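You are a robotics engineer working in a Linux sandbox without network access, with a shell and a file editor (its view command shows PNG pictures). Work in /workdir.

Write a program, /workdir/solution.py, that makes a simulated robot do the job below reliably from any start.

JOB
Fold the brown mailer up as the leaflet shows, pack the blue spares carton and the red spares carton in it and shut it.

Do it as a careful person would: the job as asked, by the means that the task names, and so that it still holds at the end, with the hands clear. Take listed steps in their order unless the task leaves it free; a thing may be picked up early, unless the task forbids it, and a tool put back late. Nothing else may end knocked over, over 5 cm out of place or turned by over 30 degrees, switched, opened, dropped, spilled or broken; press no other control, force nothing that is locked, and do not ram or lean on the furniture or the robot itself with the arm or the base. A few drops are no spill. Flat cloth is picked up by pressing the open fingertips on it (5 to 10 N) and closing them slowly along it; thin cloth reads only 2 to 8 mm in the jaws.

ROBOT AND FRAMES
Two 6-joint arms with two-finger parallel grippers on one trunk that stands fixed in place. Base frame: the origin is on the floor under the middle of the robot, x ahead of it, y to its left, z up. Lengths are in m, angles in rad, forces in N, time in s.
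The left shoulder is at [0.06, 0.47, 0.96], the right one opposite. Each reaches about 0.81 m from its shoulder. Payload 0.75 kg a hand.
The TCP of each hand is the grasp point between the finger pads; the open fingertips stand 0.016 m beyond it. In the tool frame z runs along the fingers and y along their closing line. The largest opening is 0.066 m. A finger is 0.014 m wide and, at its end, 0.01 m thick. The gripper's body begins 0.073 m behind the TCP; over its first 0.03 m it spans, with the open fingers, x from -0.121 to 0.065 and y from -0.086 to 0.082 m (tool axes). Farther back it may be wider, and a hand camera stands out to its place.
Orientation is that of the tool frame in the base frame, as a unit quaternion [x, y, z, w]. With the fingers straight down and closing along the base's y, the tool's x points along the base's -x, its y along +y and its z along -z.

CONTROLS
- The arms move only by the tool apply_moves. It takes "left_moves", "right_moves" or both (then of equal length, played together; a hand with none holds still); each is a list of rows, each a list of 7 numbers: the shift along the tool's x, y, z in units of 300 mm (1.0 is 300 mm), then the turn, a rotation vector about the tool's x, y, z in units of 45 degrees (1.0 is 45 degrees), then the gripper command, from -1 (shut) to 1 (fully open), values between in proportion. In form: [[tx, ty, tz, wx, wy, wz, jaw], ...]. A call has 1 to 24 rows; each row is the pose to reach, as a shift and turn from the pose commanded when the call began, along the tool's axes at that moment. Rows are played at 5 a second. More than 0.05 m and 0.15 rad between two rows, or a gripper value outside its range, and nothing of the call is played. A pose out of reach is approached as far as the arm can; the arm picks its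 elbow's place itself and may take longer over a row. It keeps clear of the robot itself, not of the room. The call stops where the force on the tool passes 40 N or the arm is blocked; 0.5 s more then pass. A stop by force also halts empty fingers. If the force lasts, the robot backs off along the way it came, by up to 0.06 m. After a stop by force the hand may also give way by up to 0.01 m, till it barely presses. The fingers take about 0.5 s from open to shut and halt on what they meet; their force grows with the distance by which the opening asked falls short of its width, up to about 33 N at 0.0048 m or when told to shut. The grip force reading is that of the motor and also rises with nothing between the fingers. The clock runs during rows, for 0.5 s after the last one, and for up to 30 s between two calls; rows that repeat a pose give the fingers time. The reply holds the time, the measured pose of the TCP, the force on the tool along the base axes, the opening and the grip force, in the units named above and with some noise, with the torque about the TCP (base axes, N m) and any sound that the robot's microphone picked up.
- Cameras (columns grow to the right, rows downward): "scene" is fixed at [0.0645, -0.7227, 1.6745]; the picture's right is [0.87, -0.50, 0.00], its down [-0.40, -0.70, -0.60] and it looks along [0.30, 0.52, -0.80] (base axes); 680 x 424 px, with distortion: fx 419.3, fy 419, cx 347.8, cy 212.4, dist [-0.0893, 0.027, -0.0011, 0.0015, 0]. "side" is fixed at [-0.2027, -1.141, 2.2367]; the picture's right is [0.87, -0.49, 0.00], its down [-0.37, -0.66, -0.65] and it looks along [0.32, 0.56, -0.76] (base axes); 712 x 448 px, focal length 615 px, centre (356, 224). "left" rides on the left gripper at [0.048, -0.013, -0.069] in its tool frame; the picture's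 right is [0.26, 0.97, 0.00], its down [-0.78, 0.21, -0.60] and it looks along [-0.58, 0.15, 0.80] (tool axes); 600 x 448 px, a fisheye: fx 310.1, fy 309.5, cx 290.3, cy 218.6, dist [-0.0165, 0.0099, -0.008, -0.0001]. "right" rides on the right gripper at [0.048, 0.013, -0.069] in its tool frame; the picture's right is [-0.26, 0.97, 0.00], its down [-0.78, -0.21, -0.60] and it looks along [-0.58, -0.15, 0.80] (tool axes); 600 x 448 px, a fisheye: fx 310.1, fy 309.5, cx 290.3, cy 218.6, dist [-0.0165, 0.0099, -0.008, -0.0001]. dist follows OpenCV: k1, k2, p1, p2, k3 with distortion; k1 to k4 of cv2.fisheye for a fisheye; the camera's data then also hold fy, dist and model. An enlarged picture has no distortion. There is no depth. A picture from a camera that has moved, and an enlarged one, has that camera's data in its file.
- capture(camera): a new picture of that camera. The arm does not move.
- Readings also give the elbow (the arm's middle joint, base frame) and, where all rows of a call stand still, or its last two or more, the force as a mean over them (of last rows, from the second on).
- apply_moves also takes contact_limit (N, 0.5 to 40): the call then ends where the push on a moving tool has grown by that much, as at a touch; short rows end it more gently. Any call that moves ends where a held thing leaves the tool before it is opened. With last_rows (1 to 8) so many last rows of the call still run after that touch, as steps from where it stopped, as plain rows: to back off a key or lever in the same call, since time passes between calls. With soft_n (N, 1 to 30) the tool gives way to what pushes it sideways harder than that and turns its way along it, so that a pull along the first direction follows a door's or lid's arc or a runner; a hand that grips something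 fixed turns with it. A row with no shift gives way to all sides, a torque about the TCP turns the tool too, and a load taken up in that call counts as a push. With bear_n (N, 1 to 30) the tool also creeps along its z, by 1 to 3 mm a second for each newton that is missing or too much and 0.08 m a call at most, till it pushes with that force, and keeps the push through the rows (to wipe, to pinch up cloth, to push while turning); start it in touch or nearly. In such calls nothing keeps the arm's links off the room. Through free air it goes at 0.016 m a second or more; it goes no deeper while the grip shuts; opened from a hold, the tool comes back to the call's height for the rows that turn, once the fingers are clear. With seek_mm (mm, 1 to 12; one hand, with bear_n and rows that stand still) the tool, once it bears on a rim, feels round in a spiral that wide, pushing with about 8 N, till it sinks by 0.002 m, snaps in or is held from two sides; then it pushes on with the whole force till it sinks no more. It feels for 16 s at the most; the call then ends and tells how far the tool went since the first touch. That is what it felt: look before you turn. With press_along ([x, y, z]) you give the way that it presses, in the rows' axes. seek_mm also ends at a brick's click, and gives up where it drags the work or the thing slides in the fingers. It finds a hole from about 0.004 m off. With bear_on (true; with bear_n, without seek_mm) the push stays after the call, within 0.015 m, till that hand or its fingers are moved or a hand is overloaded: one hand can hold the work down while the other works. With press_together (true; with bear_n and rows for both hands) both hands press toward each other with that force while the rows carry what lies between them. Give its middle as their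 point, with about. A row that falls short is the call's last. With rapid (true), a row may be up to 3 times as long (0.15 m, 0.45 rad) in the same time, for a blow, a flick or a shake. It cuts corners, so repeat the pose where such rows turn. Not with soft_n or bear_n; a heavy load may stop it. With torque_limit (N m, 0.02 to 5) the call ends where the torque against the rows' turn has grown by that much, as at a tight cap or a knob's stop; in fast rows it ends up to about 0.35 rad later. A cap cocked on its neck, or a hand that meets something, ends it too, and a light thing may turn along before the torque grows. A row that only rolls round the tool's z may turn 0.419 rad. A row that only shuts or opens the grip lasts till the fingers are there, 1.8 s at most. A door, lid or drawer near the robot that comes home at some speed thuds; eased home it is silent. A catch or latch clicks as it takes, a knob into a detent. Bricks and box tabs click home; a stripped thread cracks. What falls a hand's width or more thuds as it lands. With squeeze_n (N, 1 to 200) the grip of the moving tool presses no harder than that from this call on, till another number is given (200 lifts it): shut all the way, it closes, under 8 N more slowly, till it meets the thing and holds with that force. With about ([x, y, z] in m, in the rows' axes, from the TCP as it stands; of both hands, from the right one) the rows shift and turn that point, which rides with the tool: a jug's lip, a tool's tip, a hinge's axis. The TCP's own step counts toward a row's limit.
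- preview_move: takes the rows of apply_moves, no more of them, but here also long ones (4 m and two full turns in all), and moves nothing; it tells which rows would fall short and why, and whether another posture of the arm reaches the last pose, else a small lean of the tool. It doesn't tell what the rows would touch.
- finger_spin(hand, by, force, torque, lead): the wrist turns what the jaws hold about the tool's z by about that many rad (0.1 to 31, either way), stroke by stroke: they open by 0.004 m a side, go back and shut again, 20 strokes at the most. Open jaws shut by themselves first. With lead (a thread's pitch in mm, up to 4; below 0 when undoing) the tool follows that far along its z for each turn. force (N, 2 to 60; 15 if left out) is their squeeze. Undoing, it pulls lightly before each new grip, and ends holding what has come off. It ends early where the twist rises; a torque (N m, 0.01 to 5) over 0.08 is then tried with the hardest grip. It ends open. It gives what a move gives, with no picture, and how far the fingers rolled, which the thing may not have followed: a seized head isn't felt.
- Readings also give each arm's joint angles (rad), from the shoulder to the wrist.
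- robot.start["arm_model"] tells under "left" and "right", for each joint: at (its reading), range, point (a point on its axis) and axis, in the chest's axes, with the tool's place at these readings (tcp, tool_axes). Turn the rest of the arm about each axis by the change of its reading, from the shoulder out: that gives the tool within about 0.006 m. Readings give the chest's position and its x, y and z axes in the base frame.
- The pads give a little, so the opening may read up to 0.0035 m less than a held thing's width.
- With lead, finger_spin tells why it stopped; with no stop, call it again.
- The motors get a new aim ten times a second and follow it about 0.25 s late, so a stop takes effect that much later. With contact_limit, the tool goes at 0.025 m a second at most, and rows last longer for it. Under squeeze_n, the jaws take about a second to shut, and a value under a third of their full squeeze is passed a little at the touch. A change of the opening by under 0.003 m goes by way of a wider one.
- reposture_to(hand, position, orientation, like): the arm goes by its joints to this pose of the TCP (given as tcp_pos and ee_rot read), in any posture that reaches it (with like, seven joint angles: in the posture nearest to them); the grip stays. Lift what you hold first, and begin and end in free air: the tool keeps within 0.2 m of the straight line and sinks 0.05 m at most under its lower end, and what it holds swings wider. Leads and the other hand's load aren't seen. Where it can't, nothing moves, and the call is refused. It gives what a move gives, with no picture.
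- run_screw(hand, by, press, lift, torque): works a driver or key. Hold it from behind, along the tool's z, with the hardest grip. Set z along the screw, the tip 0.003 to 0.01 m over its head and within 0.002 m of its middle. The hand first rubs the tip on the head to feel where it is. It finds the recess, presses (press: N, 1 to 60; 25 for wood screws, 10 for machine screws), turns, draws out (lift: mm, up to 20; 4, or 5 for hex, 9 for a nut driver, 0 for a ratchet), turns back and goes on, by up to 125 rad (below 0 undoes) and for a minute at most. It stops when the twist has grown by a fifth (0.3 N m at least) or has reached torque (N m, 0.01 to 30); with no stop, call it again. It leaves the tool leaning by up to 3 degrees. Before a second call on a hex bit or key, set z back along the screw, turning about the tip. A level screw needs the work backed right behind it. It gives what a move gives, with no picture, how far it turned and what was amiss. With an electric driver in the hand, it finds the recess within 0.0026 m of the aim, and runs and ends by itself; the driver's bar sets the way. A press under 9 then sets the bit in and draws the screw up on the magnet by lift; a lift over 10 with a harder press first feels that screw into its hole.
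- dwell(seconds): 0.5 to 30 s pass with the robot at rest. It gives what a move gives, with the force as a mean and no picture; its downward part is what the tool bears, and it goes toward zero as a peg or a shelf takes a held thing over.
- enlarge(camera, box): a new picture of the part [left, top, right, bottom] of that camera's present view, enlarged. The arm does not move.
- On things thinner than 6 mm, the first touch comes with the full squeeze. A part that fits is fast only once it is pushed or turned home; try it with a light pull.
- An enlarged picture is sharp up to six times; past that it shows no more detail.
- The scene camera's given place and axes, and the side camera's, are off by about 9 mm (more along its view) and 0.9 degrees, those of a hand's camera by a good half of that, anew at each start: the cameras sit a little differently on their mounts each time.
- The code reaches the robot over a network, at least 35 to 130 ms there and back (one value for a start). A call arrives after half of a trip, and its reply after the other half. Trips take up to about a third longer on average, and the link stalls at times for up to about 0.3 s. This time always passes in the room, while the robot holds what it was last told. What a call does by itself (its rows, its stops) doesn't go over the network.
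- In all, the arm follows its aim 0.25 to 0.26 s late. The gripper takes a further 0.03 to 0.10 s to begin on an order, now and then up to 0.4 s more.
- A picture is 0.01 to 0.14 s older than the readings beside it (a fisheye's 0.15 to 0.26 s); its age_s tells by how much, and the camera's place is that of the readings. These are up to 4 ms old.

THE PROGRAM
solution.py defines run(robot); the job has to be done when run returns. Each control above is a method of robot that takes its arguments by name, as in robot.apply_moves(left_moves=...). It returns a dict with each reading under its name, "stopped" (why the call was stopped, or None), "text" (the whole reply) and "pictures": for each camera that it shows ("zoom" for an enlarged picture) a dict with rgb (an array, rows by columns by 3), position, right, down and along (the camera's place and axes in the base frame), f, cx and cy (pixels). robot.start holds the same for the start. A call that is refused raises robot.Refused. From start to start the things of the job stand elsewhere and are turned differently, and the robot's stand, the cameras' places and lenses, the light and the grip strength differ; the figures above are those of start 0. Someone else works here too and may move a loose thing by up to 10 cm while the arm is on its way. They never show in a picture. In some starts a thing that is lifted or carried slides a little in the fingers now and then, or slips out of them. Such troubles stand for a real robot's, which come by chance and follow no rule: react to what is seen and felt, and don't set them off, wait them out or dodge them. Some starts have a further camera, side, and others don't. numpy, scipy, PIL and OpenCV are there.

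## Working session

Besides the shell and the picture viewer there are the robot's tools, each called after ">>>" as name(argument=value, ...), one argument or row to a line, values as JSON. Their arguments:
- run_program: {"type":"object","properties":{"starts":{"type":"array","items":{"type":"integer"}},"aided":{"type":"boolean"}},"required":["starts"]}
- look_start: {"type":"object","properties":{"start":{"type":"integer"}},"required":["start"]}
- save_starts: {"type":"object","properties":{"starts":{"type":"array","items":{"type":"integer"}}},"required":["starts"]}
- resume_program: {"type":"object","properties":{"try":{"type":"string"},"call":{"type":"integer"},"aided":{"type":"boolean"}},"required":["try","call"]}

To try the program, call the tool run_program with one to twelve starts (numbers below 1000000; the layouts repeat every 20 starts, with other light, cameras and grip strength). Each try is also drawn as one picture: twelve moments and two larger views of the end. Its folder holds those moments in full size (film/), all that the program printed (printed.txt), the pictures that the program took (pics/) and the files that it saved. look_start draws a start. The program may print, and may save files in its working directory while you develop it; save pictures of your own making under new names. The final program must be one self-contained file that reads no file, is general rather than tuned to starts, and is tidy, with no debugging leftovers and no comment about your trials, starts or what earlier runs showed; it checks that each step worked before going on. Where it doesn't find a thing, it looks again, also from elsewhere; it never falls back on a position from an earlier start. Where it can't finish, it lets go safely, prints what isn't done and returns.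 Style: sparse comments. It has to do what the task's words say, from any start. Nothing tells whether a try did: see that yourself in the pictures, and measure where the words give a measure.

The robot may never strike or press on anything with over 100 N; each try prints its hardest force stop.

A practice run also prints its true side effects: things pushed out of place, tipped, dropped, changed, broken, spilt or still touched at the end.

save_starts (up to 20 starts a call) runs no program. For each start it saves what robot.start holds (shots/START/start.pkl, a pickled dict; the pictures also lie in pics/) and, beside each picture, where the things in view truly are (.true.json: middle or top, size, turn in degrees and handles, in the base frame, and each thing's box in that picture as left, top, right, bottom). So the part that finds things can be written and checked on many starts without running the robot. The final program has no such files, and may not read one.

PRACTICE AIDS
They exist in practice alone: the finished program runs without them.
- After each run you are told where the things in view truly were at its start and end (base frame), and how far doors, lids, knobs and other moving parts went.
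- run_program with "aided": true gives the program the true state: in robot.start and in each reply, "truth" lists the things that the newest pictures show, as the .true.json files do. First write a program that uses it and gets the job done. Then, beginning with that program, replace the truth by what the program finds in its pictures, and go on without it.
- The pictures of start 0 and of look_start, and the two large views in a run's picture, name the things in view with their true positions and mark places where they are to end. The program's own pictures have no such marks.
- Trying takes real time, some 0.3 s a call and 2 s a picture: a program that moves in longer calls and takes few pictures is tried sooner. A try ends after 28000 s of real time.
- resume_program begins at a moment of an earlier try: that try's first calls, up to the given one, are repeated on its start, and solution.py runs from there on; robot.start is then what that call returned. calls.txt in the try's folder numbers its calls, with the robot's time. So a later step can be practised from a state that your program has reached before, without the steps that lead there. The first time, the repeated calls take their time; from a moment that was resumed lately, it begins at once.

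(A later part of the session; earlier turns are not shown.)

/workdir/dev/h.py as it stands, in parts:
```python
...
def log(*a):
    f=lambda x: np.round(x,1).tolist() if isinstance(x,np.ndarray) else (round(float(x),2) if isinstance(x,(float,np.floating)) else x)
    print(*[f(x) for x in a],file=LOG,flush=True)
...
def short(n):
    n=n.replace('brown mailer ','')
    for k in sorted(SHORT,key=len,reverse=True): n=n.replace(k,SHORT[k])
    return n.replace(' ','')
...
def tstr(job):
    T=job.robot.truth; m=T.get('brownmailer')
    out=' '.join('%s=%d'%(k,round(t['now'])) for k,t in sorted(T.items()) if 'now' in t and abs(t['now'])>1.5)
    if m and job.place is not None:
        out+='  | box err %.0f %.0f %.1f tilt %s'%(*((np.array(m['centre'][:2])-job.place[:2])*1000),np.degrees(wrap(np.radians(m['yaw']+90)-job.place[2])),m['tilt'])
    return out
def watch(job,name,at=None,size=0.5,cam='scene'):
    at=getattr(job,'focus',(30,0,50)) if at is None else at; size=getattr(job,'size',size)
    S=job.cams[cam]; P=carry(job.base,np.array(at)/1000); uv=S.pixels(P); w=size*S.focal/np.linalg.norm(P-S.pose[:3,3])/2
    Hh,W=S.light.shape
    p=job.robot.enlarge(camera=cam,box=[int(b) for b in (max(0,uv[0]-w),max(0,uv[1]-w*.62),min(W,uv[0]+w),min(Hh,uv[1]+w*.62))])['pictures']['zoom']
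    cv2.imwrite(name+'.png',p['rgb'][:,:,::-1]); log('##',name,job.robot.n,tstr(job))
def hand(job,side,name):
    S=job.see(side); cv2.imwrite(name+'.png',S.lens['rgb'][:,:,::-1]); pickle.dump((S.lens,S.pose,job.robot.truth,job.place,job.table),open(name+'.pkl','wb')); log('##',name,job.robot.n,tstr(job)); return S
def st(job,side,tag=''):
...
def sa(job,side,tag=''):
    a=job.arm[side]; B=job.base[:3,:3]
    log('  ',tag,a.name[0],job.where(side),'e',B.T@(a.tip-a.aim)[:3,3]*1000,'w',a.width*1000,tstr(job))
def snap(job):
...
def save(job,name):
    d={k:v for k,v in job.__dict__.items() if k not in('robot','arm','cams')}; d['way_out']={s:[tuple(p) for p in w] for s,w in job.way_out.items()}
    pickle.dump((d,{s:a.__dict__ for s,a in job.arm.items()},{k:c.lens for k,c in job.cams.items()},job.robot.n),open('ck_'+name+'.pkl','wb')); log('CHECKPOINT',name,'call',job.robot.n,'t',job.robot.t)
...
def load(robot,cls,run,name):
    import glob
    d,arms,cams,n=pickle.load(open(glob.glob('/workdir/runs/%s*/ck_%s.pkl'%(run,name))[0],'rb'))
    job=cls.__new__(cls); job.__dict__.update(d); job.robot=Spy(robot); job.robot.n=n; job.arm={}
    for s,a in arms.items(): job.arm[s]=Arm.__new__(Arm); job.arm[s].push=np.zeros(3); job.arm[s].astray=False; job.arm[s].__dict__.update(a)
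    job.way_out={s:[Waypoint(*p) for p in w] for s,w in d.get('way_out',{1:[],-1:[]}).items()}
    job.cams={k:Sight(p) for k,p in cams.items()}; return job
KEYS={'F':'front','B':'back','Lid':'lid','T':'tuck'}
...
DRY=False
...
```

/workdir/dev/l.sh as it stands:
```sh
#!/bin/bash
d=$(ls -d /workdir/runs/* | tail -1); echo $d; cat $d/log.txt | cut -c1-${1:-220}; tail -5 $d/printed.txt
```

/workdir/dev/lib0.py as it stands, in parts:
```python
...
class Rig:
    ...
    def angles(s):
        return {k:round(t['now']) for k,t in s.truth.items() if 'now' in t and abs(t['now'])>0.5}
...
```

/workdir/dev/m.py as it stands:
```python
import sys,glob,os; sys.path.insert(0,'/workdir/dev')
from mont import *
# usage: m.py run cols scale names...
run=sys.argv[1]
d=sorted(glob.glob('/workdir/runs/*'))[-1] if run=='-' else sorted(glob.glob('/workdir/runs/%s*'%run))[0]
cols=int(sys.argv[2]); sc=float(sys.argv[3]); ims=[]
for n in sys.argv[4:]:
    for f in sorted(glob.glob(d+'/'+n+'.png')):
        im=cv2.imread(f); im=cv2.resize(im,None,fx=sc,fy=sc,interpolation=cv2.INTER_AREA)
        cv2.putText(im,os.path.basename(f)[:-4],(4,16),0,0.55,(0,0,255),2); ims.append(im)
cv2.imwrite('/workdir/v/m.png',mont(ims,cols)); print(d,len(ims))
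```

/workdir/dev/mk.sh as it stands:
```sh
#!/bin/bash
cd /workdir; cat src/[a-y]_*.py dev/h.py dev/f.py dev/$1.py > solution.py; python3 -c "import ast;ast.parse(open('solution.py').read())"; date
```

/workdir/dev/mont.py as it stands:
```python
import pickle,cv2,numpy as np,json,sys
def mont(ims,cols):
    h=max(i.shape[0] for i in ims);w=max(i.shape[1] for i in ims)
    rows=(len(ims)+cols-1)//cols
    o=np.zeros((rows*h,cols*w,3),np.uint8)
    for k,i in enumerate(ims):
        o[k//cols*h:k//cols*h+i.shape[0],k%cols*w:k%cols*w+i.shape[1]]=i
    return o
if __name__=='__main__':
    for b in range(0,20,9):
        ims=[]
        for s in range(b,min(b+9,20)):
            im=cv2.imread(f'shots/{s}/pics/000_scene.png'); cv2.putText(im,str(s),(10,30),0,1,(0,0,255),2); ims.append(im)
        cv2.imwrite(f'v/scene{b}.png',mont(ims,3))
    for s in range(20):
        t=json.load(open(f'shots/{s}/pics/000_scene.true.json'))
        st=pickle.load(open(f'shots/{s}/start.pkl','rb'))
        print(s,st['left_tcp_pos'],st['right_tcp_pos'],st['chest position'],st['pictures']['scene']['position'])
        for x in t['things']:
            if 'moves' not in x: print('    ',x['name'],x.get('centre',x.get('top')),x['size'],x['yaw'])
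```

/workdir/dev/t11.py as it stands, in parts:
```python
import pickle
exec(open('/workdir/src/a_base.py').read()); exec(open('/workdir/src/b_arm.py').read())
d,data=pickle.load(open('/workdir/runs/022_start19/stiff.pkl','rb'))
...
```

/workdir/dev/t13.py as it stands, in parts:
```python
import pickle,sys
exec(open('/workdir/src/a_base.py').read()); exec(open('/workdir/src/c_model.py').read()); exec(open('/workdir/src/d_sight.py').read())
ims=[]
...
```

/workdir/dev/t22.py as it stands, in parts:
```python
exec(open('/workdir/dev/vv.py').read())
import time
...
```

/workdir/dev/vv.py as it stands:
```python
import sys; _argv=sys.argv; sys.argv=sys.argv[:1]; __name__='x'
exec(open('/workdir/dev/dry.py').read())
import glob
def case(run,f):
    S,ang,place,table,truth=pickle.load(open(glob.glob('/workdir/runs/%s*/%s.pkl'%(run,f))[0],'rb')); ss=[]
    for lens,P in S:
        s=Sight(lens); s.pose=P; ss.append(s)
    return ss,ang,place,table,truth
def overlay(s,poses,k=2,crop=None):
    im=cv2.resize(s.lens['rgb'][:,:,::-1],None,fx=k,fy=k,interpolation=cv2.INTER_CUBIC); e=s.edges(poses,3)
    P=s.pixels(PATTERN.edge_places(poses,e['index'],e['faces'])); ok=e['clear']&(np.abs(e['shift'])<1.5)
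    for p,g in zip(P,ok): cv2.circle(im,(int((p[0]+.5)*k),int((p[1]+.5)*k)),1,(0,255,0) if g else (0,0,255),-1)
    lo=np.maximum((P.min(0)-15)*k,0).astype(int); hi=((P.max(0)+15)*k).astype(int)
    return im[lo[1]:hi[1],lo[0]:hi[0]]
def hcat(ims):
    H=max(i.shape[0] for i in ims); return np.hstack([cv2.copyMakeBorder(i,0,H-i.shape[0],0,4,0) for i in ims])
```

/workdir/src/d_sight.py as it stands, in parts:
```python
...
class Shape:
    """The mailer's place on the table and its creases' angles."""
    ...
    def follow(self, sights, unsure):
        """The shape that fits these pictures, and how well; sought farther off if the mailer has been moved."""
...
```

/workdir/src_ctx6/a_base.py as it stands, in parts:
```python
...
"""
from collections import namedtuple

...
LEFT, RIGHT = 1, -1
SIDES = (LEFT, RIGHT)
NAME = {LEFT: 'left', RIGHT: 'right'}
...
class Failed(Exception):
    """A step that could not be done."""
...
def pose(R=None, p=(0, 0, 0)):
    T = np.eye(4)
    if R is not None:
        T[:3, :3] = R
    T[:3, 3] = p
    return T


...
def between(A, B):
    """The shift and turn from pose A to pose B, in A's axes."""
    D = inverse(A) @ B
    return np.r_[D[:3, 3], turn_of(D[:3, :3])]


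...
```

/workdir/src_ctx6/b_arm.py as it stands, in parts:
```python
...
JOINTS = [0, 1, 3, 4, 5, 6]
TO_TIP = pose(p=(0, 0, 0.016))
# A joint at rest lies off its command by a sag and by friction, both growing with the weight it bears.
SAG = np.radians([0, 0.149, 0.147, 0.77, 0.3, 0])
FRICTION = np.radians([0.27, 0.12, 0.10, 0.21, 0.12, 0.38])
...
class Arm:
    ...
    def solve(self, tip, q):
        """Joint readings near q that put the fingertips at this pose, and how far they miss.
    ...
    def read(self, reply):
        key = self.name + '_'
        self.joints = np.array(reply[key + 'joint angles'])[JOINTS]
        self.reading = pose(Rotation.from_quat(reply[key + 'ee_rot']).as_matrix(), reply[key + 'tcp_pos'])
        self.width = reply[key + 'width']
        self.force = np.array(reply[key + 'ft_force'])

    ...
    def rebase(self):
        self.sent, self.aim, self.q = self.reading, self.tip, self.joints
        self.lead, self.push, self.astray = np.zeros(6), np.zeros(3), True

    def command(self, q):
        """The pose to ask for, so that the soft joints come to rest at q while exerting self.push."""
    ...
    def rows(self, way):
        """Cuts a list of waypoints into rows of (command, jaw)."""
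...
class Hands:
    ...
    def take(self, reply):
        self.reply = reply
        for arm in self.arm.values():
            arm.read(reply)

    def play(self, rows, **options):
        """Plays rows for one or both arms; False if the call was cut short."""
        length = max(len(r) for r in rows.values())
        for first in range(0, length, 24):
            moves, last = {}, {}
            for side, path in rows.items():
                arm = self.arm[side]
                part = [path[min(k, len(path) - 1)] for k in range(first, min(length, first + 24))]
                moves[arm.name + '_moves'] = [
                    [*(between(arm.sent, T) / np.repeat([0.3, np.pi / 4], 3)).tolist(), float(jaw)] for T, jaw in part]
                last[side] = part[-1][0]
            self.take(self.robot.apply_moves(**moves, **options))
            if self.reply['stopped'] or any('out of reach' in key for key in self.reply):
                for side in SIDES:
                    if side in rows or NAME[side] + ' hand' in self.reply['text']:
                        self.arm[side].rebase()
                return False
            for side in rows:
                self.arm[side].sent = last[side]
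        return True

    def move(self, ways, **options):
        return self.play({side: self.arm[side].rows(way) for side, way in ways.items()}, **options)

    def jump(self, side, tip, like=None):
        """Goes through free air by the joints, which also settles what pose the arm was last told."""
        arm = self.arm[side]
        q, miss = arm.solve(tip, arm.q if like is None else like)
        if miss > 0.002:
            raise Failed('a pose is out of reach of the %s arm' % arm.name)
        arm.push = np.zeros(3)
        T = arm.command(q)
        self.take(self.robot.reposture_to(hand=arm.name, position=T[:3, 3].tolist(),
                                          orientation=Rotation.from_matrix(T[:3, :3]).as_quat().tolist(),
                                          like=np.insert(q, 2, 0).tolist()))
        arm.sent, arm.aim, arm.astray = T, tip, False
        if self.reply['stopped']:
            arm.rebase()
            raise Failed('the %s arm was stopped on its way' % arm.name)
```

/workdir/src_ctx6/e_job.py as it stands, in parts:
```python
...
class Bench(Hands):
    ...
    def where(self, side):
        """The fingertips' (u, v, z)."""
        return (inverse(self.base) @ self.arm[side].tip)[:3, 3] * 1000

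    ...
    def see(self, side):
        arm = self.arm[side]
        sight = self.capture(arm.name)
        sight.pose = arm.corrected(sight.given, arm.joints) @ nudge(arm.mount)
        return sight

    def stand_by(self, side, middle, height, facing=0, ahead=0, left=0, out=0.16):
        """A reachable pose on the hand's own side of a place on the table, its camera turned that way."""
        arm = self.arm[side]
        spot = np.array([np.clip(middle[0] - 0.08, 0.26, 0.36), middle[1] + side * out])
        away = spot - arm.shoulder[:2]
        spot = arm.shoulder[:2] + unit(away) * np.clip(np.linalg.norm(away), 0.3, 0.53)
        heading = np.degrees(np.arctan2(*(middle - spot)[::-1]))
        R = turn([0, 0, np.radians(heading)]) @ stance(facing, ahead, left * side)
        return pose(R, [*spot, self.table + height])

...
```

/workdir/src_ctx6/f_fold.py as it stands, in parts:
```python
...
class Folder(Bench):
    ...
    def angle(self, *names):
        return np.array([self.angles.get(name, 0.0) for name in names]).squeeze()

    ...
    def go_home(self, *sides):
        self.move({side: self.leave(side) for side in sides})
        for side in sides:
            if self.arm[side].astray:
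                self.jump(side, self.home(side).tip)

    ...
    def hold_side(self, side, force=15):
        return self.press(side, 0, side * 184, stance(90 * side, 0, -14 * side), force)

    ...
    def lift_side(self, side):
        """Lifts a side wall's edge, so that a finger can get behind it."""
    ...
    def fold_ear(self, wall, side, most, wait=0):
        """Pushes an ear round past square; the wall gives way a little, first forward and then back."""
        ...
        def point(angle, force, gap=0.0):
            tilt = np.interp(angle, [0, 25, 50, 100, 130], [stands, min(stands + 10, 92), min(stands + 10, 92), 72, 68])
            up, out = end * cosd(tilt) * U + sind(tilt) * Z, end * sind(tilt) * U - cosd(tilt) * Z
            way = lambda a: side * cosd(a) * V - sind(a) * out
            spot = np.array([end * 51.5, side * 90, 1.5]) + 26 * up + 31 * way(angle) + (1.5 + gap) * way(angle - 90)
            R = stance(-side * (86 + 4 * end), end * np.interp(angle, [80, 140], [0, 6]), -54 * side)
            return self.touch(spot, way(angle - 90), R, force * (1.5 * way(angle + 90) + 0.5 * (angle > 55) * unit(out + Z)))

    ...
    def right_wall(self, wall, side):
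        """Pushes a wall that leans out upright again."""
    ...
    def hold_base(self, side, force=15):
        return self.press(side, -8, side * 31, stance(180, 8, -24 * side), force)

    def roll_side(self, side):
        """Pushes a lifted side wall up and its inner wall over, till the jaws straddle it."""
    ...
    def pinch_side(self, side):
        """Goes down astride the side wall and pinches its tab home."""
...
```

```bash
cd /workdir && python3 - <<'E'
s=open('src/f_fold.py').read()
s=s.replace("tilt = np.interp(angle, [0, 25, 50, 100, 130], [stands, min(stands + 10, 92), min(stands + 10, 92), 72, 68])",
 "tilt = np.interp(angle, [0, 25, 45, 90, 130], [stands, min(stands + 8, 90), min(stands + 8, 90), 74, 68])\n            reach = np.interp(angle, [70, 105, 140], [36, 18, 30])")
s=s.replace("26 * up + 31 * way(angle)","26 * up + reach * way(angle)")
open('src/f_fold.py','w').write(s)
s=open('src/e_job.py').read()
s=s.replace('''    def stand_by(''','''    def observe(self, *sides, unsure={}):
        """Brings the mailer's place and angles up to date; False if the pictures do not show it well."""
        self.sights = [self.see(side) for side in sides]
        shape, share = Shape(self.place, self.table, self.angles).follow(self.sights, unsure)
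        if share > 0.5:
            self.place, self.angles = shape.place, shape.angles
        return share > 0.5

    def stand_by(''')
open('src/e_job.py','w').write(s)
E
cat > dev/f.py <<'E'
INV={v:k for k,v in KEYS.items()}
class Dev(Folder):
    k=0
    def trace(j,side,tag,pic=False):
        if pic: j.k+=1; watch(j,'w%02d'%j.k,size=.42)
        sa(j,side,tag)
    def observe(j,*sides,unsure={}):
        if DRY:
            for n,(a,b) in unsure.items(): j.angles[n]=j.fakes.get(n,(a+b)/2)
            return True
        j.k+=1; watch(j,'w%02d'%j.k,size=.42); before=(dict(j.angles),j.place)
        ok=super().observe(*sides,unsure=unsure); name='o%02d'%j.k; T=j.robot.truth
        for s,x in zip(sides,j.sights): cv2.imwrite(name+NAME[s][0]+'.png',x.lens['rgb'][:,:,::-1])
        pickle.dump(([(x.lens,x.pose) for x in j.sights],before[0],before[1],j.table,T,unsure),open(name+'.pkl','wb')); del j.sights
        log('##',name,j.robot.n,'OK' if ok else 'BAD','moved',(j.place-before[1])*[1000,1000,57.3],' '.join('%s=%d%s'%(INV[n],round(a),'(%d)'%T[INV[n]]['now'] if INV[n] in T and abs(T[INV[n]]['now']-a)>2.5 else '') for n,a in sorted(j.angles.items(),key=lambda x:INV[x[0]]) if abs(a)>1.5 or abs(T.get(INV[n],{'now':0})['now'])>2.5))
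        return ok
def dev(robot,run,name):
    j=load(robot,Dev,run,name); j.fakes={}
    if not hasattr(j,'way_out'): j.way_out={s:[] for s in SIDES}
    return j
def fake(j,**k):
    for a,b in k.items(): j.fakes[KEYS[a]]=b
E
python3 - <<'E'
s=open('/workdir/dev/h.py').read()
s=s.replace("log('##',name,job.robot.n,tstr(job))\ndef hand","\ndef hand")
s=s.replace("[:,:,::-1]); \ndef hand","[:,:,::-1]); job.lastpic=name\ndef hand")
s=s.replace("log('  ',tag,a.name[0],job.where(side),","log('  ',job.__dict__.pop('lastpic',''),tag,a.name[0],job.where(side),")
open('/workdir/dev/h.py','w').write(s)
s=open('/workdir/dev/vv.py').read()
s=s.replace("S,ang,place,table,truth=pickle","S,ang,place,table,truth,*more=pickle")
open('/workdir/dev/vv.py','w').write(s)
E
cat > dev/x5.py <<'E'
def run(robot):
    j=dev(robot,'050','work'); j.angles={k:v for k,v in j.angles.items() if abs(v)>3}; j.angles.update(lid=3,tuck=1); j.observe(*SIDES,unsure={'back':(65,95)})
    fake(j,lFE=88,lBE=88,rFE=88,rBE=88,B=87,F=87,rO=18)
    for side in SIDES:
        j.move({-side:j.hold_side(-side)})
        for wall in ('back','front'):
            for k in range(2):
                j.fold_ear(wall,side,158,3*(not DRY)); j.go_home(side); j.observe(side,unsure={wall:(60,95),(wall+' ear',side):(-15,115)})
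                if j.angle((wall+' ear',side))>78: break
            else: return
        if side==RIGHT:
            for wall in('back','front'):
                j.right_wall(wall,side); j.go_home(side);  j.observe(side,unsure={wall:(60,95)})
        j.go_home(-side)
    j.observe(*SIDES); save(j,'up')
    j.move({LEFT:j.hold_base(LEFT)}); j.observe(RIGHT); save(j,'held'); j.focus=(0,-90,40); j.size=.3
    j.lift_side(RIGHT); j.go_home(RIGHT); j.angles.update({('top',RIGHT):4,('inner',RIGHT):1}); j.observe(RIGHT,unsure={('outer',RIGHT):(0,45)}); save(j,'lifted')
    if j.angle(('outer',RIGHT))<10: return
    j.roll_side(RIGHT); j.go_home(LEFT); save(j,'over'); j.angles.update({('outer',RIGHT):90,('top',RIGHT):70,('inner',RIGHT):15})
    j.pinch_side(RIGHT); j.go_home(RIGHT); j.angles.update({('outer',RIGHT):90,('top',RIGHT):90,('inner',RIGHT):90}); j.observe(*SIDES); save(j,'right')
E
dev/mk.sh x5; python3 dev/dry.py | cut -c1-150 | tail -40
```

```text
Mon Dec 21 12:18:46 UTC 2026
14 hh251 | r ->[32,-106,27] q3>83 q4 75..83 q5>43 q6 -125..-116 body(18,bigcam,r.wing) fing(-6,f-10,r.back ear) z18 x0.34
11 hh206 | r ->[40,-60,33] q3>87 q4 82..89 q5>36 q6 -126..-121 body(-15,rail,r.wing) fing(-10,f-13,r.wing) z22 x0.33
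 1 hh206 | r ->[40,-60,33] q3>87 q4 87..87 q5>36 q6 -123..-123 body(-15,rail,r.wing) fing(-10,f-13,r.wing) z27 x0.33
 8 hh211 | r ->[37,-118,28] q3>89 q4 83..89 q5>36 q6 -126..-122 body(-10,mid,r.wing) fing(-6,f-13,r.wing) z22 x0.33
18 hh263 | r ->[-20,-200,175] q3>83 q4 0..83 q5>44 q6 -124..-44 body(23,smallcam,r.inner) fing(8,f-11,r.back ear) z24 x0.34
21 hh271 | r ->[-83,-122,26] q3>86 q4 7..106 q5>41 q6 -140..-50 body(33,smallcam,r.inner) fing(2,f-11,r.front ear) z20 x0.22
14 hh251 | r ->[-32,-106,28] q3>106 q4 95..105 q5>41 q6 -137..-126 body(18,smallcam,r.inner) fing(-6,f-10,r.front ear) z17 x0.23
11 hh206 | r ->[-40,-60,33] q3>97 q4 86..95 q5>40 q6 -126..-111 body(-7,rail,r.wing) fing(-4,f12,r.front ear) z19 x0.27
 1 hh206 | r ->[-40,-60,33] q3>97 q4 87..87 q5>42 q6 -111..-111 body(-7,rail,r.wing) fing(-4,f12,r.front ear) z26 x0.27
 8 hh210 | r ->[-34,-118,28] q3>97 q4 86..94 q5>40 q6 -127..-111 body(-6,rail,r.wing) fing(0,f12,r.front ear) z19 x0.27
19 hh263 | r ->[-20,-200,175] q3>83 q4 0..94 q5>42 q6 -127..-44 body(22,smallcam,r.inner) fing(13,f11,r.front ear) z22 x0.27
19 hh230 | r ->[78,-81,35] q3>77 q4 6..80 q5>47 q6 -115..-50 body(3,mid,r.wing) fing(-3,f10,r.wing) z23 x0.38
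 7 hh224 | r ->[61,-80,40] q3>78 q4 80..82 q5>46 q6 -113..-111 body(2,mid,r.wing) fing(-7,f13,r.wing) z23 x0.36
 6 hh226 | r ->[80,-85,27] q3>77 q4 80..82 q5>46 q6 -113..-112 body(3,mid,r.wing) fing(-6,f13,r.wing) z14 x0.37
20 hh236 | r ->[-20,-200,175] q3>77 q4 0..80 q5>48 q6 -115..-44 body(6,mid,r.wing) fing(-2,f-10,r.wing) z14 x0.38
22 hh234 | r ->[-79,-84,31] q3>86 q4 7..110 q5>42 q6 -143..-50 body(21,smallcam,r.inner) fing(8,f-11,front) z19 x0.23
 7 hh228 | r ->[-61,-82,36] q3>109 q4 105..109 q5>42 q6 -140..-136 body(17,smallcam,r.inner) fing(-5,f-10,front) z19 x0.23
 6 hh229 | r ->[-81,-85,26] q3>110 q4 106..111 q5>42 q6 -142..-137 body(16,smallcam,r.inner) fing(-3,f-10,front) z14 x0.22
23 hh237 | r ->[-20,-200,175] q3>83 q4 0..111 q5>43 q6 -143..-44 body(19,smallcam,r.inner) fing(11,f-11,r.front ear) z14 x0.22
39 hh158 | l ->[-20,200,175] q3>111 q4 0..24 q5>30 q6 -54..99 body(32,smallcam,l.wing) fing(1,f-10,l.inner) z78 x0.28
27 hh129 | l ->[-8,31,9] q3>109 q4 1..29 q5>19 q6 -160..-61 body(8,smallcam,l.wing) fing(1,f-10,base) z51 x0.22
23 hh127 | r ->[-22,-230,0] q3>84 q4 -1..0 q5>46 q6 -136..-51 body(44,rail,r.wing) fing(4,f-10,r.inner) z81 x0.25
 6 hh120 | r ->[-22,-223,0] q3>96 q4 -1..-1 q5>46 q6 -135..-135 body(43,rail,r.wing) fing(-3,f-10,r.inner) z81 x0.25
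15 hh83 | r ->[-22,-165,101] q3>81 q4 -1..0 q5>47 q6 -135..-130 body(42,rail,tuck) fing(-3,f-10,r.inner) z81 x0.25
 7 hh92 | r ->[-22,-232,44] q3>84 q4 0..0 q5>52 q6 -136..-131 body(43,rail,r.wing) fing(41,f-10,r.inner) z125 x0.99
20 hh130 | r ->[-20,-200,175] q3>83 q4 0..0 q5>52 q6 -136..-44 body(45,rail,r.wing) fing(42,f-10,r.inner) z125 x0.99
25 hh142 | r ->[-13,-247,16] q3>84 q4 0..4 q5>36 q6 -144..-51 body(57,rail,r.wing) fing(3,f-11,r.inner) z92 x0.26
16 hh61 | r ->[-9,-104,86] q3>89 q4 2..6 q5>36 q6 -143..-133 body(32,smallcam,tuck) fing(-3,f-10,r.inner) z92 x0.26
 7 hh24 | r ->[-8,-74,61] q3>83 q4 4..5 q5>39 q6 -132..-130 body(11,smallcam,r.wing) fing(4,f10,r.front ear) z113 x0.99
27 hh16 | l ->[-20,200,175] q3>109 q4 0..29 q5>19 q6 -160..-54 body(8,smallcam,l.wing) fing(1,f-10,base) z51 x0.22
 3 hh133 | r ->[-14,-74,52] q3>83 q4 3..4 q5>38 q6 -129..-128 body(14,smallcam,r.wing) fing(-6,f-10,r.inner) z107 x0.33
 3 hh136 | r ->[-14,-74,44] q3>80 q4 0..1 q5>40 q6 -126..-124 body(17,smallcam,r.wing) fing(-6,f-10,r.inner) z106 x0.33
 3 hh139 | r ->[-14,-75,35] q3>76 q4 -3..-2 q5>45 q6 -123..-121 body(17,smallcam,r.wing) fing(-7,f-11,r.inner) z104 x0.33
 3 hh146 | r ->[-14,-78,27] q3>73 q4 -6..-5 q5>49 q6 -120..-119 body(17,smallcam,r.wing) fing(-7,f-11,r.inner) z102 x0.23
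 3 hh135 | r ->[-14,-81,19] q3>69 q4 -9..-8 q5>53 q6 -118..-117 body(17,smallcam,r.wing) fing(-10,f-12,r.inner) z100 x0.23
 2 hh140 | r ->[-14,-85,16] q3>70 q4 -9..-9 q5>55 q6 -118..-118 body(17,smallcam,r.wing) fing(-10,f-12,r.inner) z97 x0.23
 2 hh143 | r ->[-14,-88,16] q3>71 q4 -9..-9 q5>54 q6 -118..-118 body(17,smallcam,r.wing) fing(-12,f-12,r.inner) z97 x0.23
 2 hh145 | r ->[-14,-90,16] q3>72 q4 -9..-9 q5>54 q6 -118..-118 body(17,smallcam,r.wing) fing(-11,f-12,r.inner) z97 x0.23
 8 hh111 | r ->[-14,-90,86] q3>70 q4 -9..-8 q5>54 q6 -119..-118 body(17,smallcam,lid) fing(-12,f-12,r.inner) z97 x0.23
19 hh86 | r ->[-20,-200,175] q3>66 q4 -8..0 q5>63 q6 -121..-44 body(16,smallcam,tuck) fing(20,f-10,r.inner) z167 x0.99
```

>>> resume_program(
  try="050",
  call=117,
  aided=true,
)

```text
refused: try: one of 041_start19, 042_start19, 043_start19, 044_start19, 045_start19, 046_start19, 047_start19, 048_start19, 049_start19, 050_start19, 051_start19, 052_start19
```

>>> resume_program(
  try="050_start19",
  call=117,
  aided=true,
)

```text
start 19: the program ran to its end; ended at 488 s after 110 calls; force stops 0; side effects: none; picture: runs/053_start19/film.png
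truly, at the start (base frame, m): brown mailer middle [0.351, 0.015, 0.741], turned -65.0 degrees; blue spares carton middle [0.625, -0.107, 0.748], turned 157.0 degrees; brown mailer inside top [0.354, 0.017, 0.743], turned -65.0 degrees; red spares carton middle [0.524, -0.144, 0.748], turned -38.0 degrees; brown mailer right inner wall middle [0.429, -0.154, 0.741], turned to -0.0 degrees (shut 90.0, open 0.0); brown mailer right wall top middle [0.416, -0.126, 0.741], turned to -0.0 degrees (shut 90.0, open 0.0); brown mailer right outer wall middle [0.402, -0.096, 0.741], turned to -0.0 degrees (shut 90.0, open 0.0); brown mailer right front ear middle [0.326, -0.12, 0.741], turned to -0.0 degrees (shut 90.0, open 0.0); fifth rib middle [0.459, -0.373, 0.762], turned 0.0 degrees; third rib middle [0.491, -0.369, 0.762], turned 0.0 degrees; brown mailer left outer wall middle [0.3, 0.126, 0.741], turned to -0.0 degrees (shut 90.0, open 0.0); brown mailer right back ear middle [0.47, -0.054, 0.741], turned to 0.0 degrees (shut 90.0, open 0.0); brown mailer left wall top middle [0.286, 0.156, 0.741], turned to -0.0 degrees (shut 90.0, open 0.0); brown mailer left back ear middle [0.376, 0.15, 0.741], turned to 0.0 degrees (shut 90.0, open 0.0); brown mailer left inner wall middle [0.273, 0.184, 0.741], turned to -0.0 degrees (shut 90.0, open 0.0); seventh rib middle [0.523, -0.377, 0.762], turned 0.0 degrees
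truly, at the end (base frame, m): brown mailer middle [0.375, 0.086, 0.741], turned -86.0 degrees; blue spares carton middle [0.625, -0.107, 0.748], turned 157.0 degrees; brown mailer inside top [0.379, 0.087, 0.743], turned -86.0 degrees; red spares carton middle [0.524, -0.144, 0.748], turned -38.0 degrees; brown mailer left lid wing middle [0.426, 0.194, 0.849], turned to 1.2 degrees (shut 90.0, open 0.0); brown mailer right lid wing middle [0.442, -0.012, 0.849], turned to 0.9 degrees (shut 90.0, open 0.0); brown mailer right inner wall middle [0.383, -0.017, 0.809], turned to 37.5 degrees (shut 90.0, open 0.0); brown mailer right wall top middle [0.384, -0.041, 0.79], turned to 56.6 degrees (shut 90.0, open 0.0); brown mailer left inner wall middle [0.361, 0.272, 0.743], turned to 1.1 degrees (shut 90.0, open 0.0); brown mailer left front ear middle [0.338, 0.171, 0.77], turned to 97.5 degrees (shut 90.0, open 0.0); brown mailer left back ear middle [0.4, 0.177, 0.772], turned to 93.8 degrees (shut 90.0, open 0.0); brown mailer left wall top middle [0.363, 0.241, 0.742], turned to 1.0 degrees (shut 90.0, open 0.0); brown mailer tuck flap middle [0.436, 0.091, 0.924], turned to 0.7 degrees (shut 90.0, open 0.0); brown mailer left outer wall middle [0.365, 0.209, 0.742], turned to 0.2 degrees (shut 90.0, open 0.0); brown mailer right outer wall middle [0.383, -0.025, 0.764], turned to 51.8 degrees (shut 90.0, open 0.0); brown mailer right front ear middle [0.351, -0.006, 0.77], turned to 89.2 degrees (shut 90.0, open 0.0)
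truly, parts that move: brown mailer right inner wall turns from 90 (shut) to 0 (open) degrees: -0 at the start, -0 to 74 on the way, 37.5 at the end; brown mailer right wall top turns from 90 (shut) to 0 (open) degrees: -0 at the start, -0.3 to 98 on the way, 56.6 at the end; brown mailer right outer wall turns from 90 (shut) to 0 (open) degrees: -0 at the start, -0 to 90.6 on the way, 51.8 at the end; brown mailer right front ear turns from 90 (shut) to 0 (open) degrees: -0 at the start, -12.9 to 172 on the way, 89.2 at the end; brown mailer left outer wall turns from 90 (shut) to 0 (open) degrees: -0 at the start, -0 to 1.3 on the way, 0.2 at the end; brown mailer right back ear turns from 90 (shut) to 0 (open) degrees: 0 at the start, -11.1 to 162.9 on the way, 87.8 at the end; brown mailer left wall top turns from 90 (shut) to 0 (open) degrees: -0 at the start, -0.5 to 1 on the way, 1 at the end; brown mailer left back ear turns from 90 (shut) to 0 (open) degrees: 0 at the start, -11.1 to 163.8 on the way, 93.8 at the end
```

```bash
cd /workdir && dev/l.sh 190; python3 dev/m.py - 5 0.5 'w3[4-9]' 'w4*'
```

```text
/workdir/runs/053_start19
## o15 120 OK moved [0.1, -0.7, -0.5] B=81 F=87 Lid=4 lBE=-12 lFE=-12 rBE=-12 rFE=-12
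   w16 ear l [31.3, 105.2, 27.9] e [-1.2, -0.8, 0.7] w 0.1 B=85 lBE=72 lFE=-13 rBE=-11 rFE=-13  | box err -4 3 0.5 tilt 1
   w17 ear l [49.3, 68.6, 33.7] e [8.8, 8.5, 1.2] w 0.1 B=71 Lid=5 lBE=163 lFE=-13 rBE=-11 rFE=-13  | box err -0 3 -0.5 tilt 2
## o18 132 OK moved [3.8, -0.4, -1.0] B=76 F=87 Lid=5 T=-3 lBE=93 lFE=-12 rBE=-12 rFE=-12
   w19 ear l [-32.0, 105.1, 29.7] e [0.2, -0.7, 1.8] w 0.0 F=82 lBE=94 lFE=73 rBE=-11 rFE=-13  | box err -4 3 0.6 tilt 1
   w20 ear l [-43.4, 58.2, 33.1] e [-3.7, -1.3, -0.1] w 0.0 B=76 F=72 lBE=94 lFE=170 rBE=-11 rFE=-13  | box err -4 3 0.6 tilt 0
## o21 142 OK moved [0.2, 0.1, 0.1] B=76 F=72 Lid=6 T=-3 lBE=93 lFE=96 rBE=-12 rFE=-14
   w22 ear r [31.3, -104.6, 29.0] e [-2.2, 1.4, 0.9] w 0.0 B=85 lBE=94 lFE=98 rBE=70 rFE=-13  | box err -4 3 0.4 tilt 1
   w23 ear r [50.0, -69.3, 30.3] e [9.6, -9.2, -2.2] w 0.0 B=71 Lid=5 lBE=94 lFE=98 rBE=163 rFE=-13  | box err -0 4 1.4 tilt 0
## o24 156 OK moved [4.5, 1.6, 1.2] B=71 F=72 Lid=6 T=-3 lBE=96 lFE=99 rBE=93 rFE=-12
   w25 ear r [-33.6, -107.3, 30.4] e [0.7, -1.6, 0.6] w 0.0 F=79 lBE=94 lFE=98 rBE=94 rFE=68  | box err -4 2 0.2 tilt 1
   w26 ear r [-44.4, -58.5, 31.9] e [-4.8, 1.1, -1.3] w 0.0 B=72 F=72 lBE=94 lFE=98 rBE=94 rFE=172  | box err -4 2 0.2 tilt 0
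## o27 166 OK moved [-0.3, -0.1, -0.1] B=72 F=71 Lid=6 T=-3 lBE=97 lFE=99 rBE=93 rFE=99
   w28 right r [61.5, -79.9, 40.2] e [0.2, -0.4, 0.5] w 0.0 B=92 lBE=94 lFE=98 rBE=94 rFE=99  | box err -4 2 0.3 tilt 2
## o29 173 OK moved [0.0, 0.1, -0.2] B=87 F=71 Lid=8 T=-3 lBE=99(94) lFE=100 rBE=93 rFE=99
   w30 right r [-61.0, -85.2, 31.4] e [-0.1, -3.6, -5.0] w 0.0 F=91 lBE=94 lFE=98 rBE=94 rFE=99  | box err -4 1 0.4 tilt 1
## o31 180 OK moved [-0.0, -0.4, 0.1] B=87 F=88 Lid=8 T=-3 lBE=99(94) lFE=100 rBE=92 rFE=99
## o32 185 OK moved [-0.4, -0.3, 0.1] B=87 F=88 Lid=8 T=-4 lBE=95 lFE=98 rBE=94 rFE=100
CHECKPOINT up call 185 t 423.8
## o33 189 OK moved [0.1, 0.5, -0.0] B=87 F=88 Lid=9 T=-3 lBE=97 lFE=98 rBE=93 rFE=99
CHECKPOINT held call 189 t 431.5
   w33 touch r [-23.1, -230.8, 1.2] e [-1.1, -7.8, 0.7] w 0.1 B=87 F=87 Lid=6 lBE=94 lFE=98 rFE=99  | box err -3 2 0.3 tilt 0
   w34 stroke r [-24.8, -164.8, 100.9] e [-2.8, 0.3, -0.3] w 0.1 B=87 F=87 Lid=6 lBE=94 lFE=98 rFE=99 rI=14 rO=43 rTp=16  | box err -4 2 0.3 tilt 0
## o35 197 OK moved [0.3, 1.0, -0.1] B=87 F=88 Lid=8 T=-3 lBE=97(94) lFE=98 rBE=91 rFE=98 rO=18 rTp=4
CHECKPOINT lifted call 197 t 449.5
   w36 outer up r [-13.2, -106.3, 83.7] e [-3.8, -1.7, -2.8] w 41.4 B=87 F=87 Lid=6 lBE=94 lFE=98 rBE=94 rFE=99 rI=12 rO=91 rTp=20  | box err -4 1 0.4 tilt 0
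   w37 over r [-8.6, -75.4, 59.3] e [-0.5, -1.5, -1.3] w 41.9 B=87 F=87 Lid=6 lBE=94 lFE=98 rBE=96 rFE=99 rI=9 rO=91 rTp=78  | box err -4 1 0.4 tilt 0
CHECKPOINT over call 205 t 469.1
   w38 pinch r [-13.0, -75.4, 49.2] e [1.0, -1.4, -3.0] w 41.9 B=87 F=87 Lid=6 lFE=98 rBE=94 rFE=99 rI=9 rO=90 rTp=95  | box err -8 1 -0.6 tilt 0
   w39 pinch r [-13.5, -75.1, 43.0] e [0.5, -1.1, -0.7] w 41.8 B=87 F=88 Lid=6 lFE=98 rBE=94 rFE=99 rI=21 rO=90 rTp=94  | box err -8 1 -0.6 tilt 0
   TEXT 210 stopped in row 3 (right hand): the held thing left the tool; the commanded pose is now the measured one
   w40 pinch r [-15.0, -74.8, 32.5] e [0.0, 0.0, 0.0] w 39.5 B=87 F=88 Lid=6 lFE=98 rBE=93 rFE=94 rI=33 rO=90 rTp=98  | box err -8 2 0.4 tilt 0
   w41 pinch r [-11.3, -77.2, 38.2] e [2.7, 0.8, 11.4] w 33.9 B=87 F=87 Lid=6 lFE=98 rBE=91 rFE=92 rI=37 rO=89 rTp=98  | box err -6 3 1.4 tilt 1
   w42 pinch r [-10.5, -78.0, 34.4] e [3.5, 3.0, 15.4] w 31.1 B=87 F=87 Lid=6 lFE=98 rBE=90 rFE=90 rI=44 rO=89 rTp=98  | box err -5 4 1.4 tilt 0
   TEXT 216 stopped in row 2 (right hand): the held thing left the tool; the commanded pose is now the measured one
   w43 pinch r [-10.7, -79.1, 33.1] e [0.0, 0.0, 0.0] w 23.0 B=87 F=87 Lid=6 lFE=98 rBE=89 rFE=89 rI=56 rO=89 rTp=98  | box err -4 7 0.4 tilt 0
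   w44 pinch r [-9.9, -78.5, 33.0] e [4.1, 9.5, 17.0] w 17.3 B=87 F=87 Lid=6 lFE=98 rBE=89 rFE=89 rI=71 rO=89 rTp=92  | box err -4 10 0.4 tilt 0
   w45 pinch r [-10.0, -78.8, 33.1] e [4.0, 11.2, 17.1] w 16.2 B=87 F=87 Lid=6 lFE=98 rBE=89 rFE=89 rI=74 rO=89 rTp=90  | box err -4 9 0.4 tilt 0
## o46 227 OK moved [-7.9, 14.4, 0.3] B=83 F=87 Lid=7 T=-4(0) lBE=94 lFE=97 rBE=92 rFE=98(89) rI=90(37) rO=88(51) rTp=90(56)
CHECKPOINT right call 227 t 487.2
/workdir/runs/053_start19 13
```

View /workdir/v/m.png

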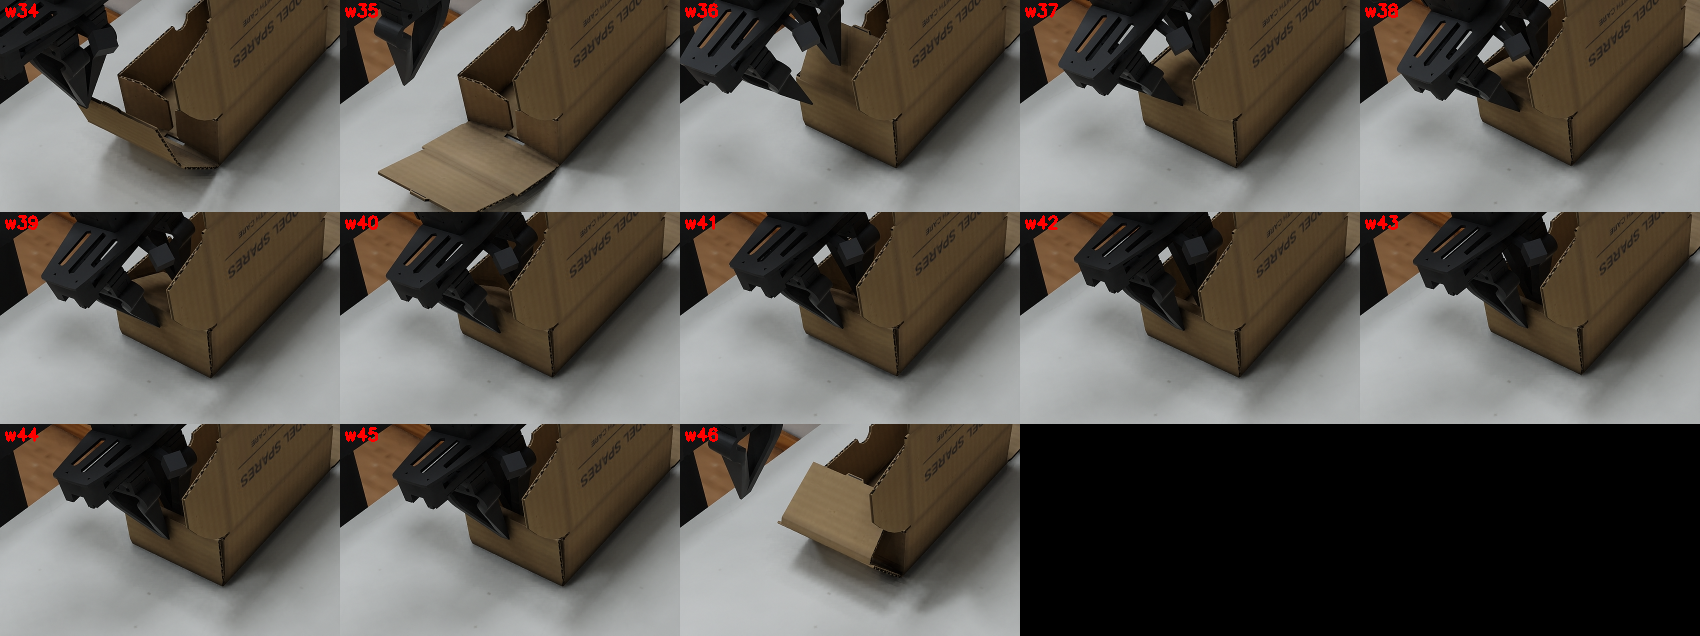

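```bash
cd /workdir && sed -n '205,222p' runs/053_start19/calls.txt | cut -c1-330; python3 dev/m.py - 2 1.2 w39 w41 w43 w45
```

```text
205 469.1 s apply_moves
206 470.3 s apply_moves
207 470.3 s enlarge
208 471.5 s apply_moves
209 471.6 s enlarge
210 472.8 s apply_moves
211 472.9 s enlarge
212 474.1 s apply_moves
213 474.1 s enlarge
214 475.9 s apply_moves
215 475.9 s enlarge
216 477.0 s apply_moves
217 477.1 s enlarge
218 478.7 s apply_moves
219 478.8 s enlarge
220 479.8 s apply_moves
221 479.8 s enlarge
222 482.0 s apply_moves
/workdir/runs/053_start19 4
```

View /workdir/v/m.png

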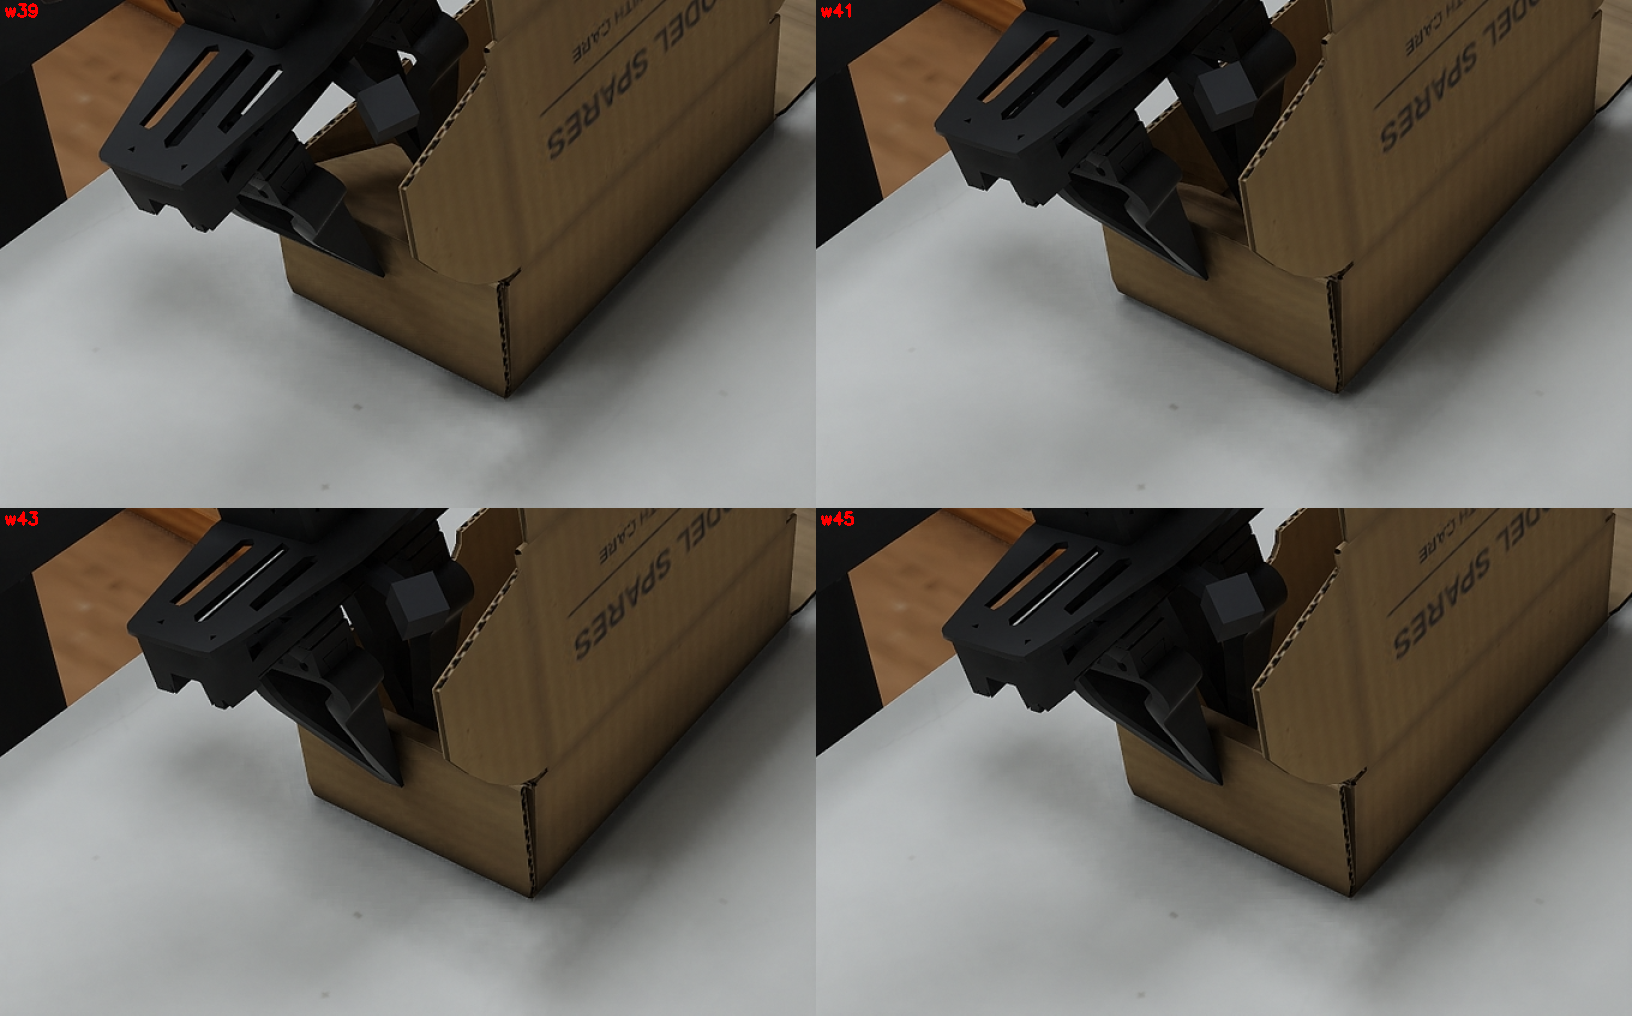

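```bash
cd /workdir && python3 - <<'E'
s=open('src/b_arm.py').read()
a=s.index('    def play(self'); b=s.index('    def move(self')
s=s[:a]+'''    def play(self, rows, carrying=False, **options):
        """Plays rows for one or both arms; False if the call was cut short.

        Card that slides between the fingers also ends a call; unless something is carried, the rows go on.
        """
        length, first = max(len(r) for r in rows.values()), 0
        while first < length:
            parts = {side: [path[min(k, len(path) - 1)] for k in range(first, min(length, first + 24))]
                     for side, path in rows.items()}
            moves = {NAME[side] + '_moves': [[*(between(self.arm[side].sent, T) / ROW_UNITS).tolist(), float(jaw)]
                                             for T, jaw in part] for side, part in parts.items()}
            self.take(self.robot.apply_moves(**moves, **options))
            slid = re.search(r'row (\\d+).*held thing left', self.reply['text'])
            if slid and not carrying:
                done = int(slid.group(1))
                for side, part in parts.items():
                    self.send(side, part[done - 1][0], self.arm[side].joints)
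                first += max(done - 1, 1)
            elif self.reply['stopped'] or any('out of reach' in key for key in self.reply):
                for side in SIDES:
                    if side in rows or NAME[side] + ' hand' in self.reply['text']:
                        self.arm[side].rebase()
                return False
            else:
                for side, part in parts.items():
                    self.arm[side].sent = part[-1][0]
                first += 24
        return True

    def send(self, side, T, like):
        """Goes to a commanded pose by the joints, which also settles what the arm was last told."""
        self.take(self.robot.reposture_to(hand=NAME[side], position=T[:3, 3].tolist(),
                                          orientation=Rotation.from_matrix(T[:3, :3]).as_quat().tolist(),
                                          like=np.insert(like, 2, 0).tolist()))
        self.arm[side].sent = T

'''+s[b:]
a=s.index('    def jump(self')
s=s[:a]+'''    def jump(self, side, tip):
        arm = self.arm[side]
        q, miss = arm.solve(tip, arm.q)
        if miss > 0.002:
            raise Failed('a pose is out of reach of the %s arm' % arm.name)
        arm.push = np.zeros(3)
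        self.send(side, arm.command(q), q)
        arm.aim, arm.astray = tip, False
        if self.reply['stopped']:
            arm.rebase()
            raise Failed('the %s arm was stopped on its way' % arm.name)


'''
s=s.replace("TO_TIP = pose(p=(0, 0, 0.016))\n","TO_TIP = pose(p=(0, 0, 0.016))\nROW_UNITS = np.repeat([0.3, np.pi / 4], 3)\n")
s=s.replace("""        self.sent, self.aim, self.q = self.reading, self.tip, self.joints
""","""        self.sent, self.aim, self.q = self.reading, self.tip, self.joints
""")
open('src/b_arm.py','w').write(s)
s=open('src/a_base.py').read()
s=s.replace("from collections import namedtuple","import re\nfrom collections import namedtuple")
open('src/a_base.py','w').write(s)
s=open('dev/h.py').read()
s=s.replace("'w',a.width*1000,tstr(job))","'w',a.width*1000,'g',job.reply.get(a.name+'_finger_force'),tstr(job))")
open('dev/h.py','w').write(s)
E
cat > dev/x7.py <<'E'
def run(robot):
    j=dev(robot,'053','over'); j.angles.update({('outer',RIGHT):90,('top',RIGHT):70,('inner',RIGHT):15})
    j.pinch_side(RIGHT); j.go_home(RIGHT); j.angles.update({('outer',RIGHT):90,('top',RIGHT):90,('inner',RIGHT):90}); j.observe(*SIDES); save(j,'right')
E
dev/mk.sh x7; python3 dev/dry.py | cut -c1-150 | tail -3
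```

```text
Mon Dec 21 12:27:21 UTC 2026
 2 hh145 | r ->[-14,-90,16] q3>70 q4 -9..-9 q5>55 q6 -118..-118 body(13,smallcam,lid) fing(-11,f-12,r.inner) z97 x0.24
 8 hh111 | r ->[-14,-90,86] q3>68 q4 -9..-8 q5>55 q6 -120..-118 body(8,smallcam,tuck) fing(-12,f-12,r.inner) z97 x0.24
19 hh86 | r ->[-20,-200,175] q3>64 q4 -8..0 q5>64 q6 -121..-44 body(7,smallcam,tuck) fing(15,f-13,tuck) z167 x0.99
```

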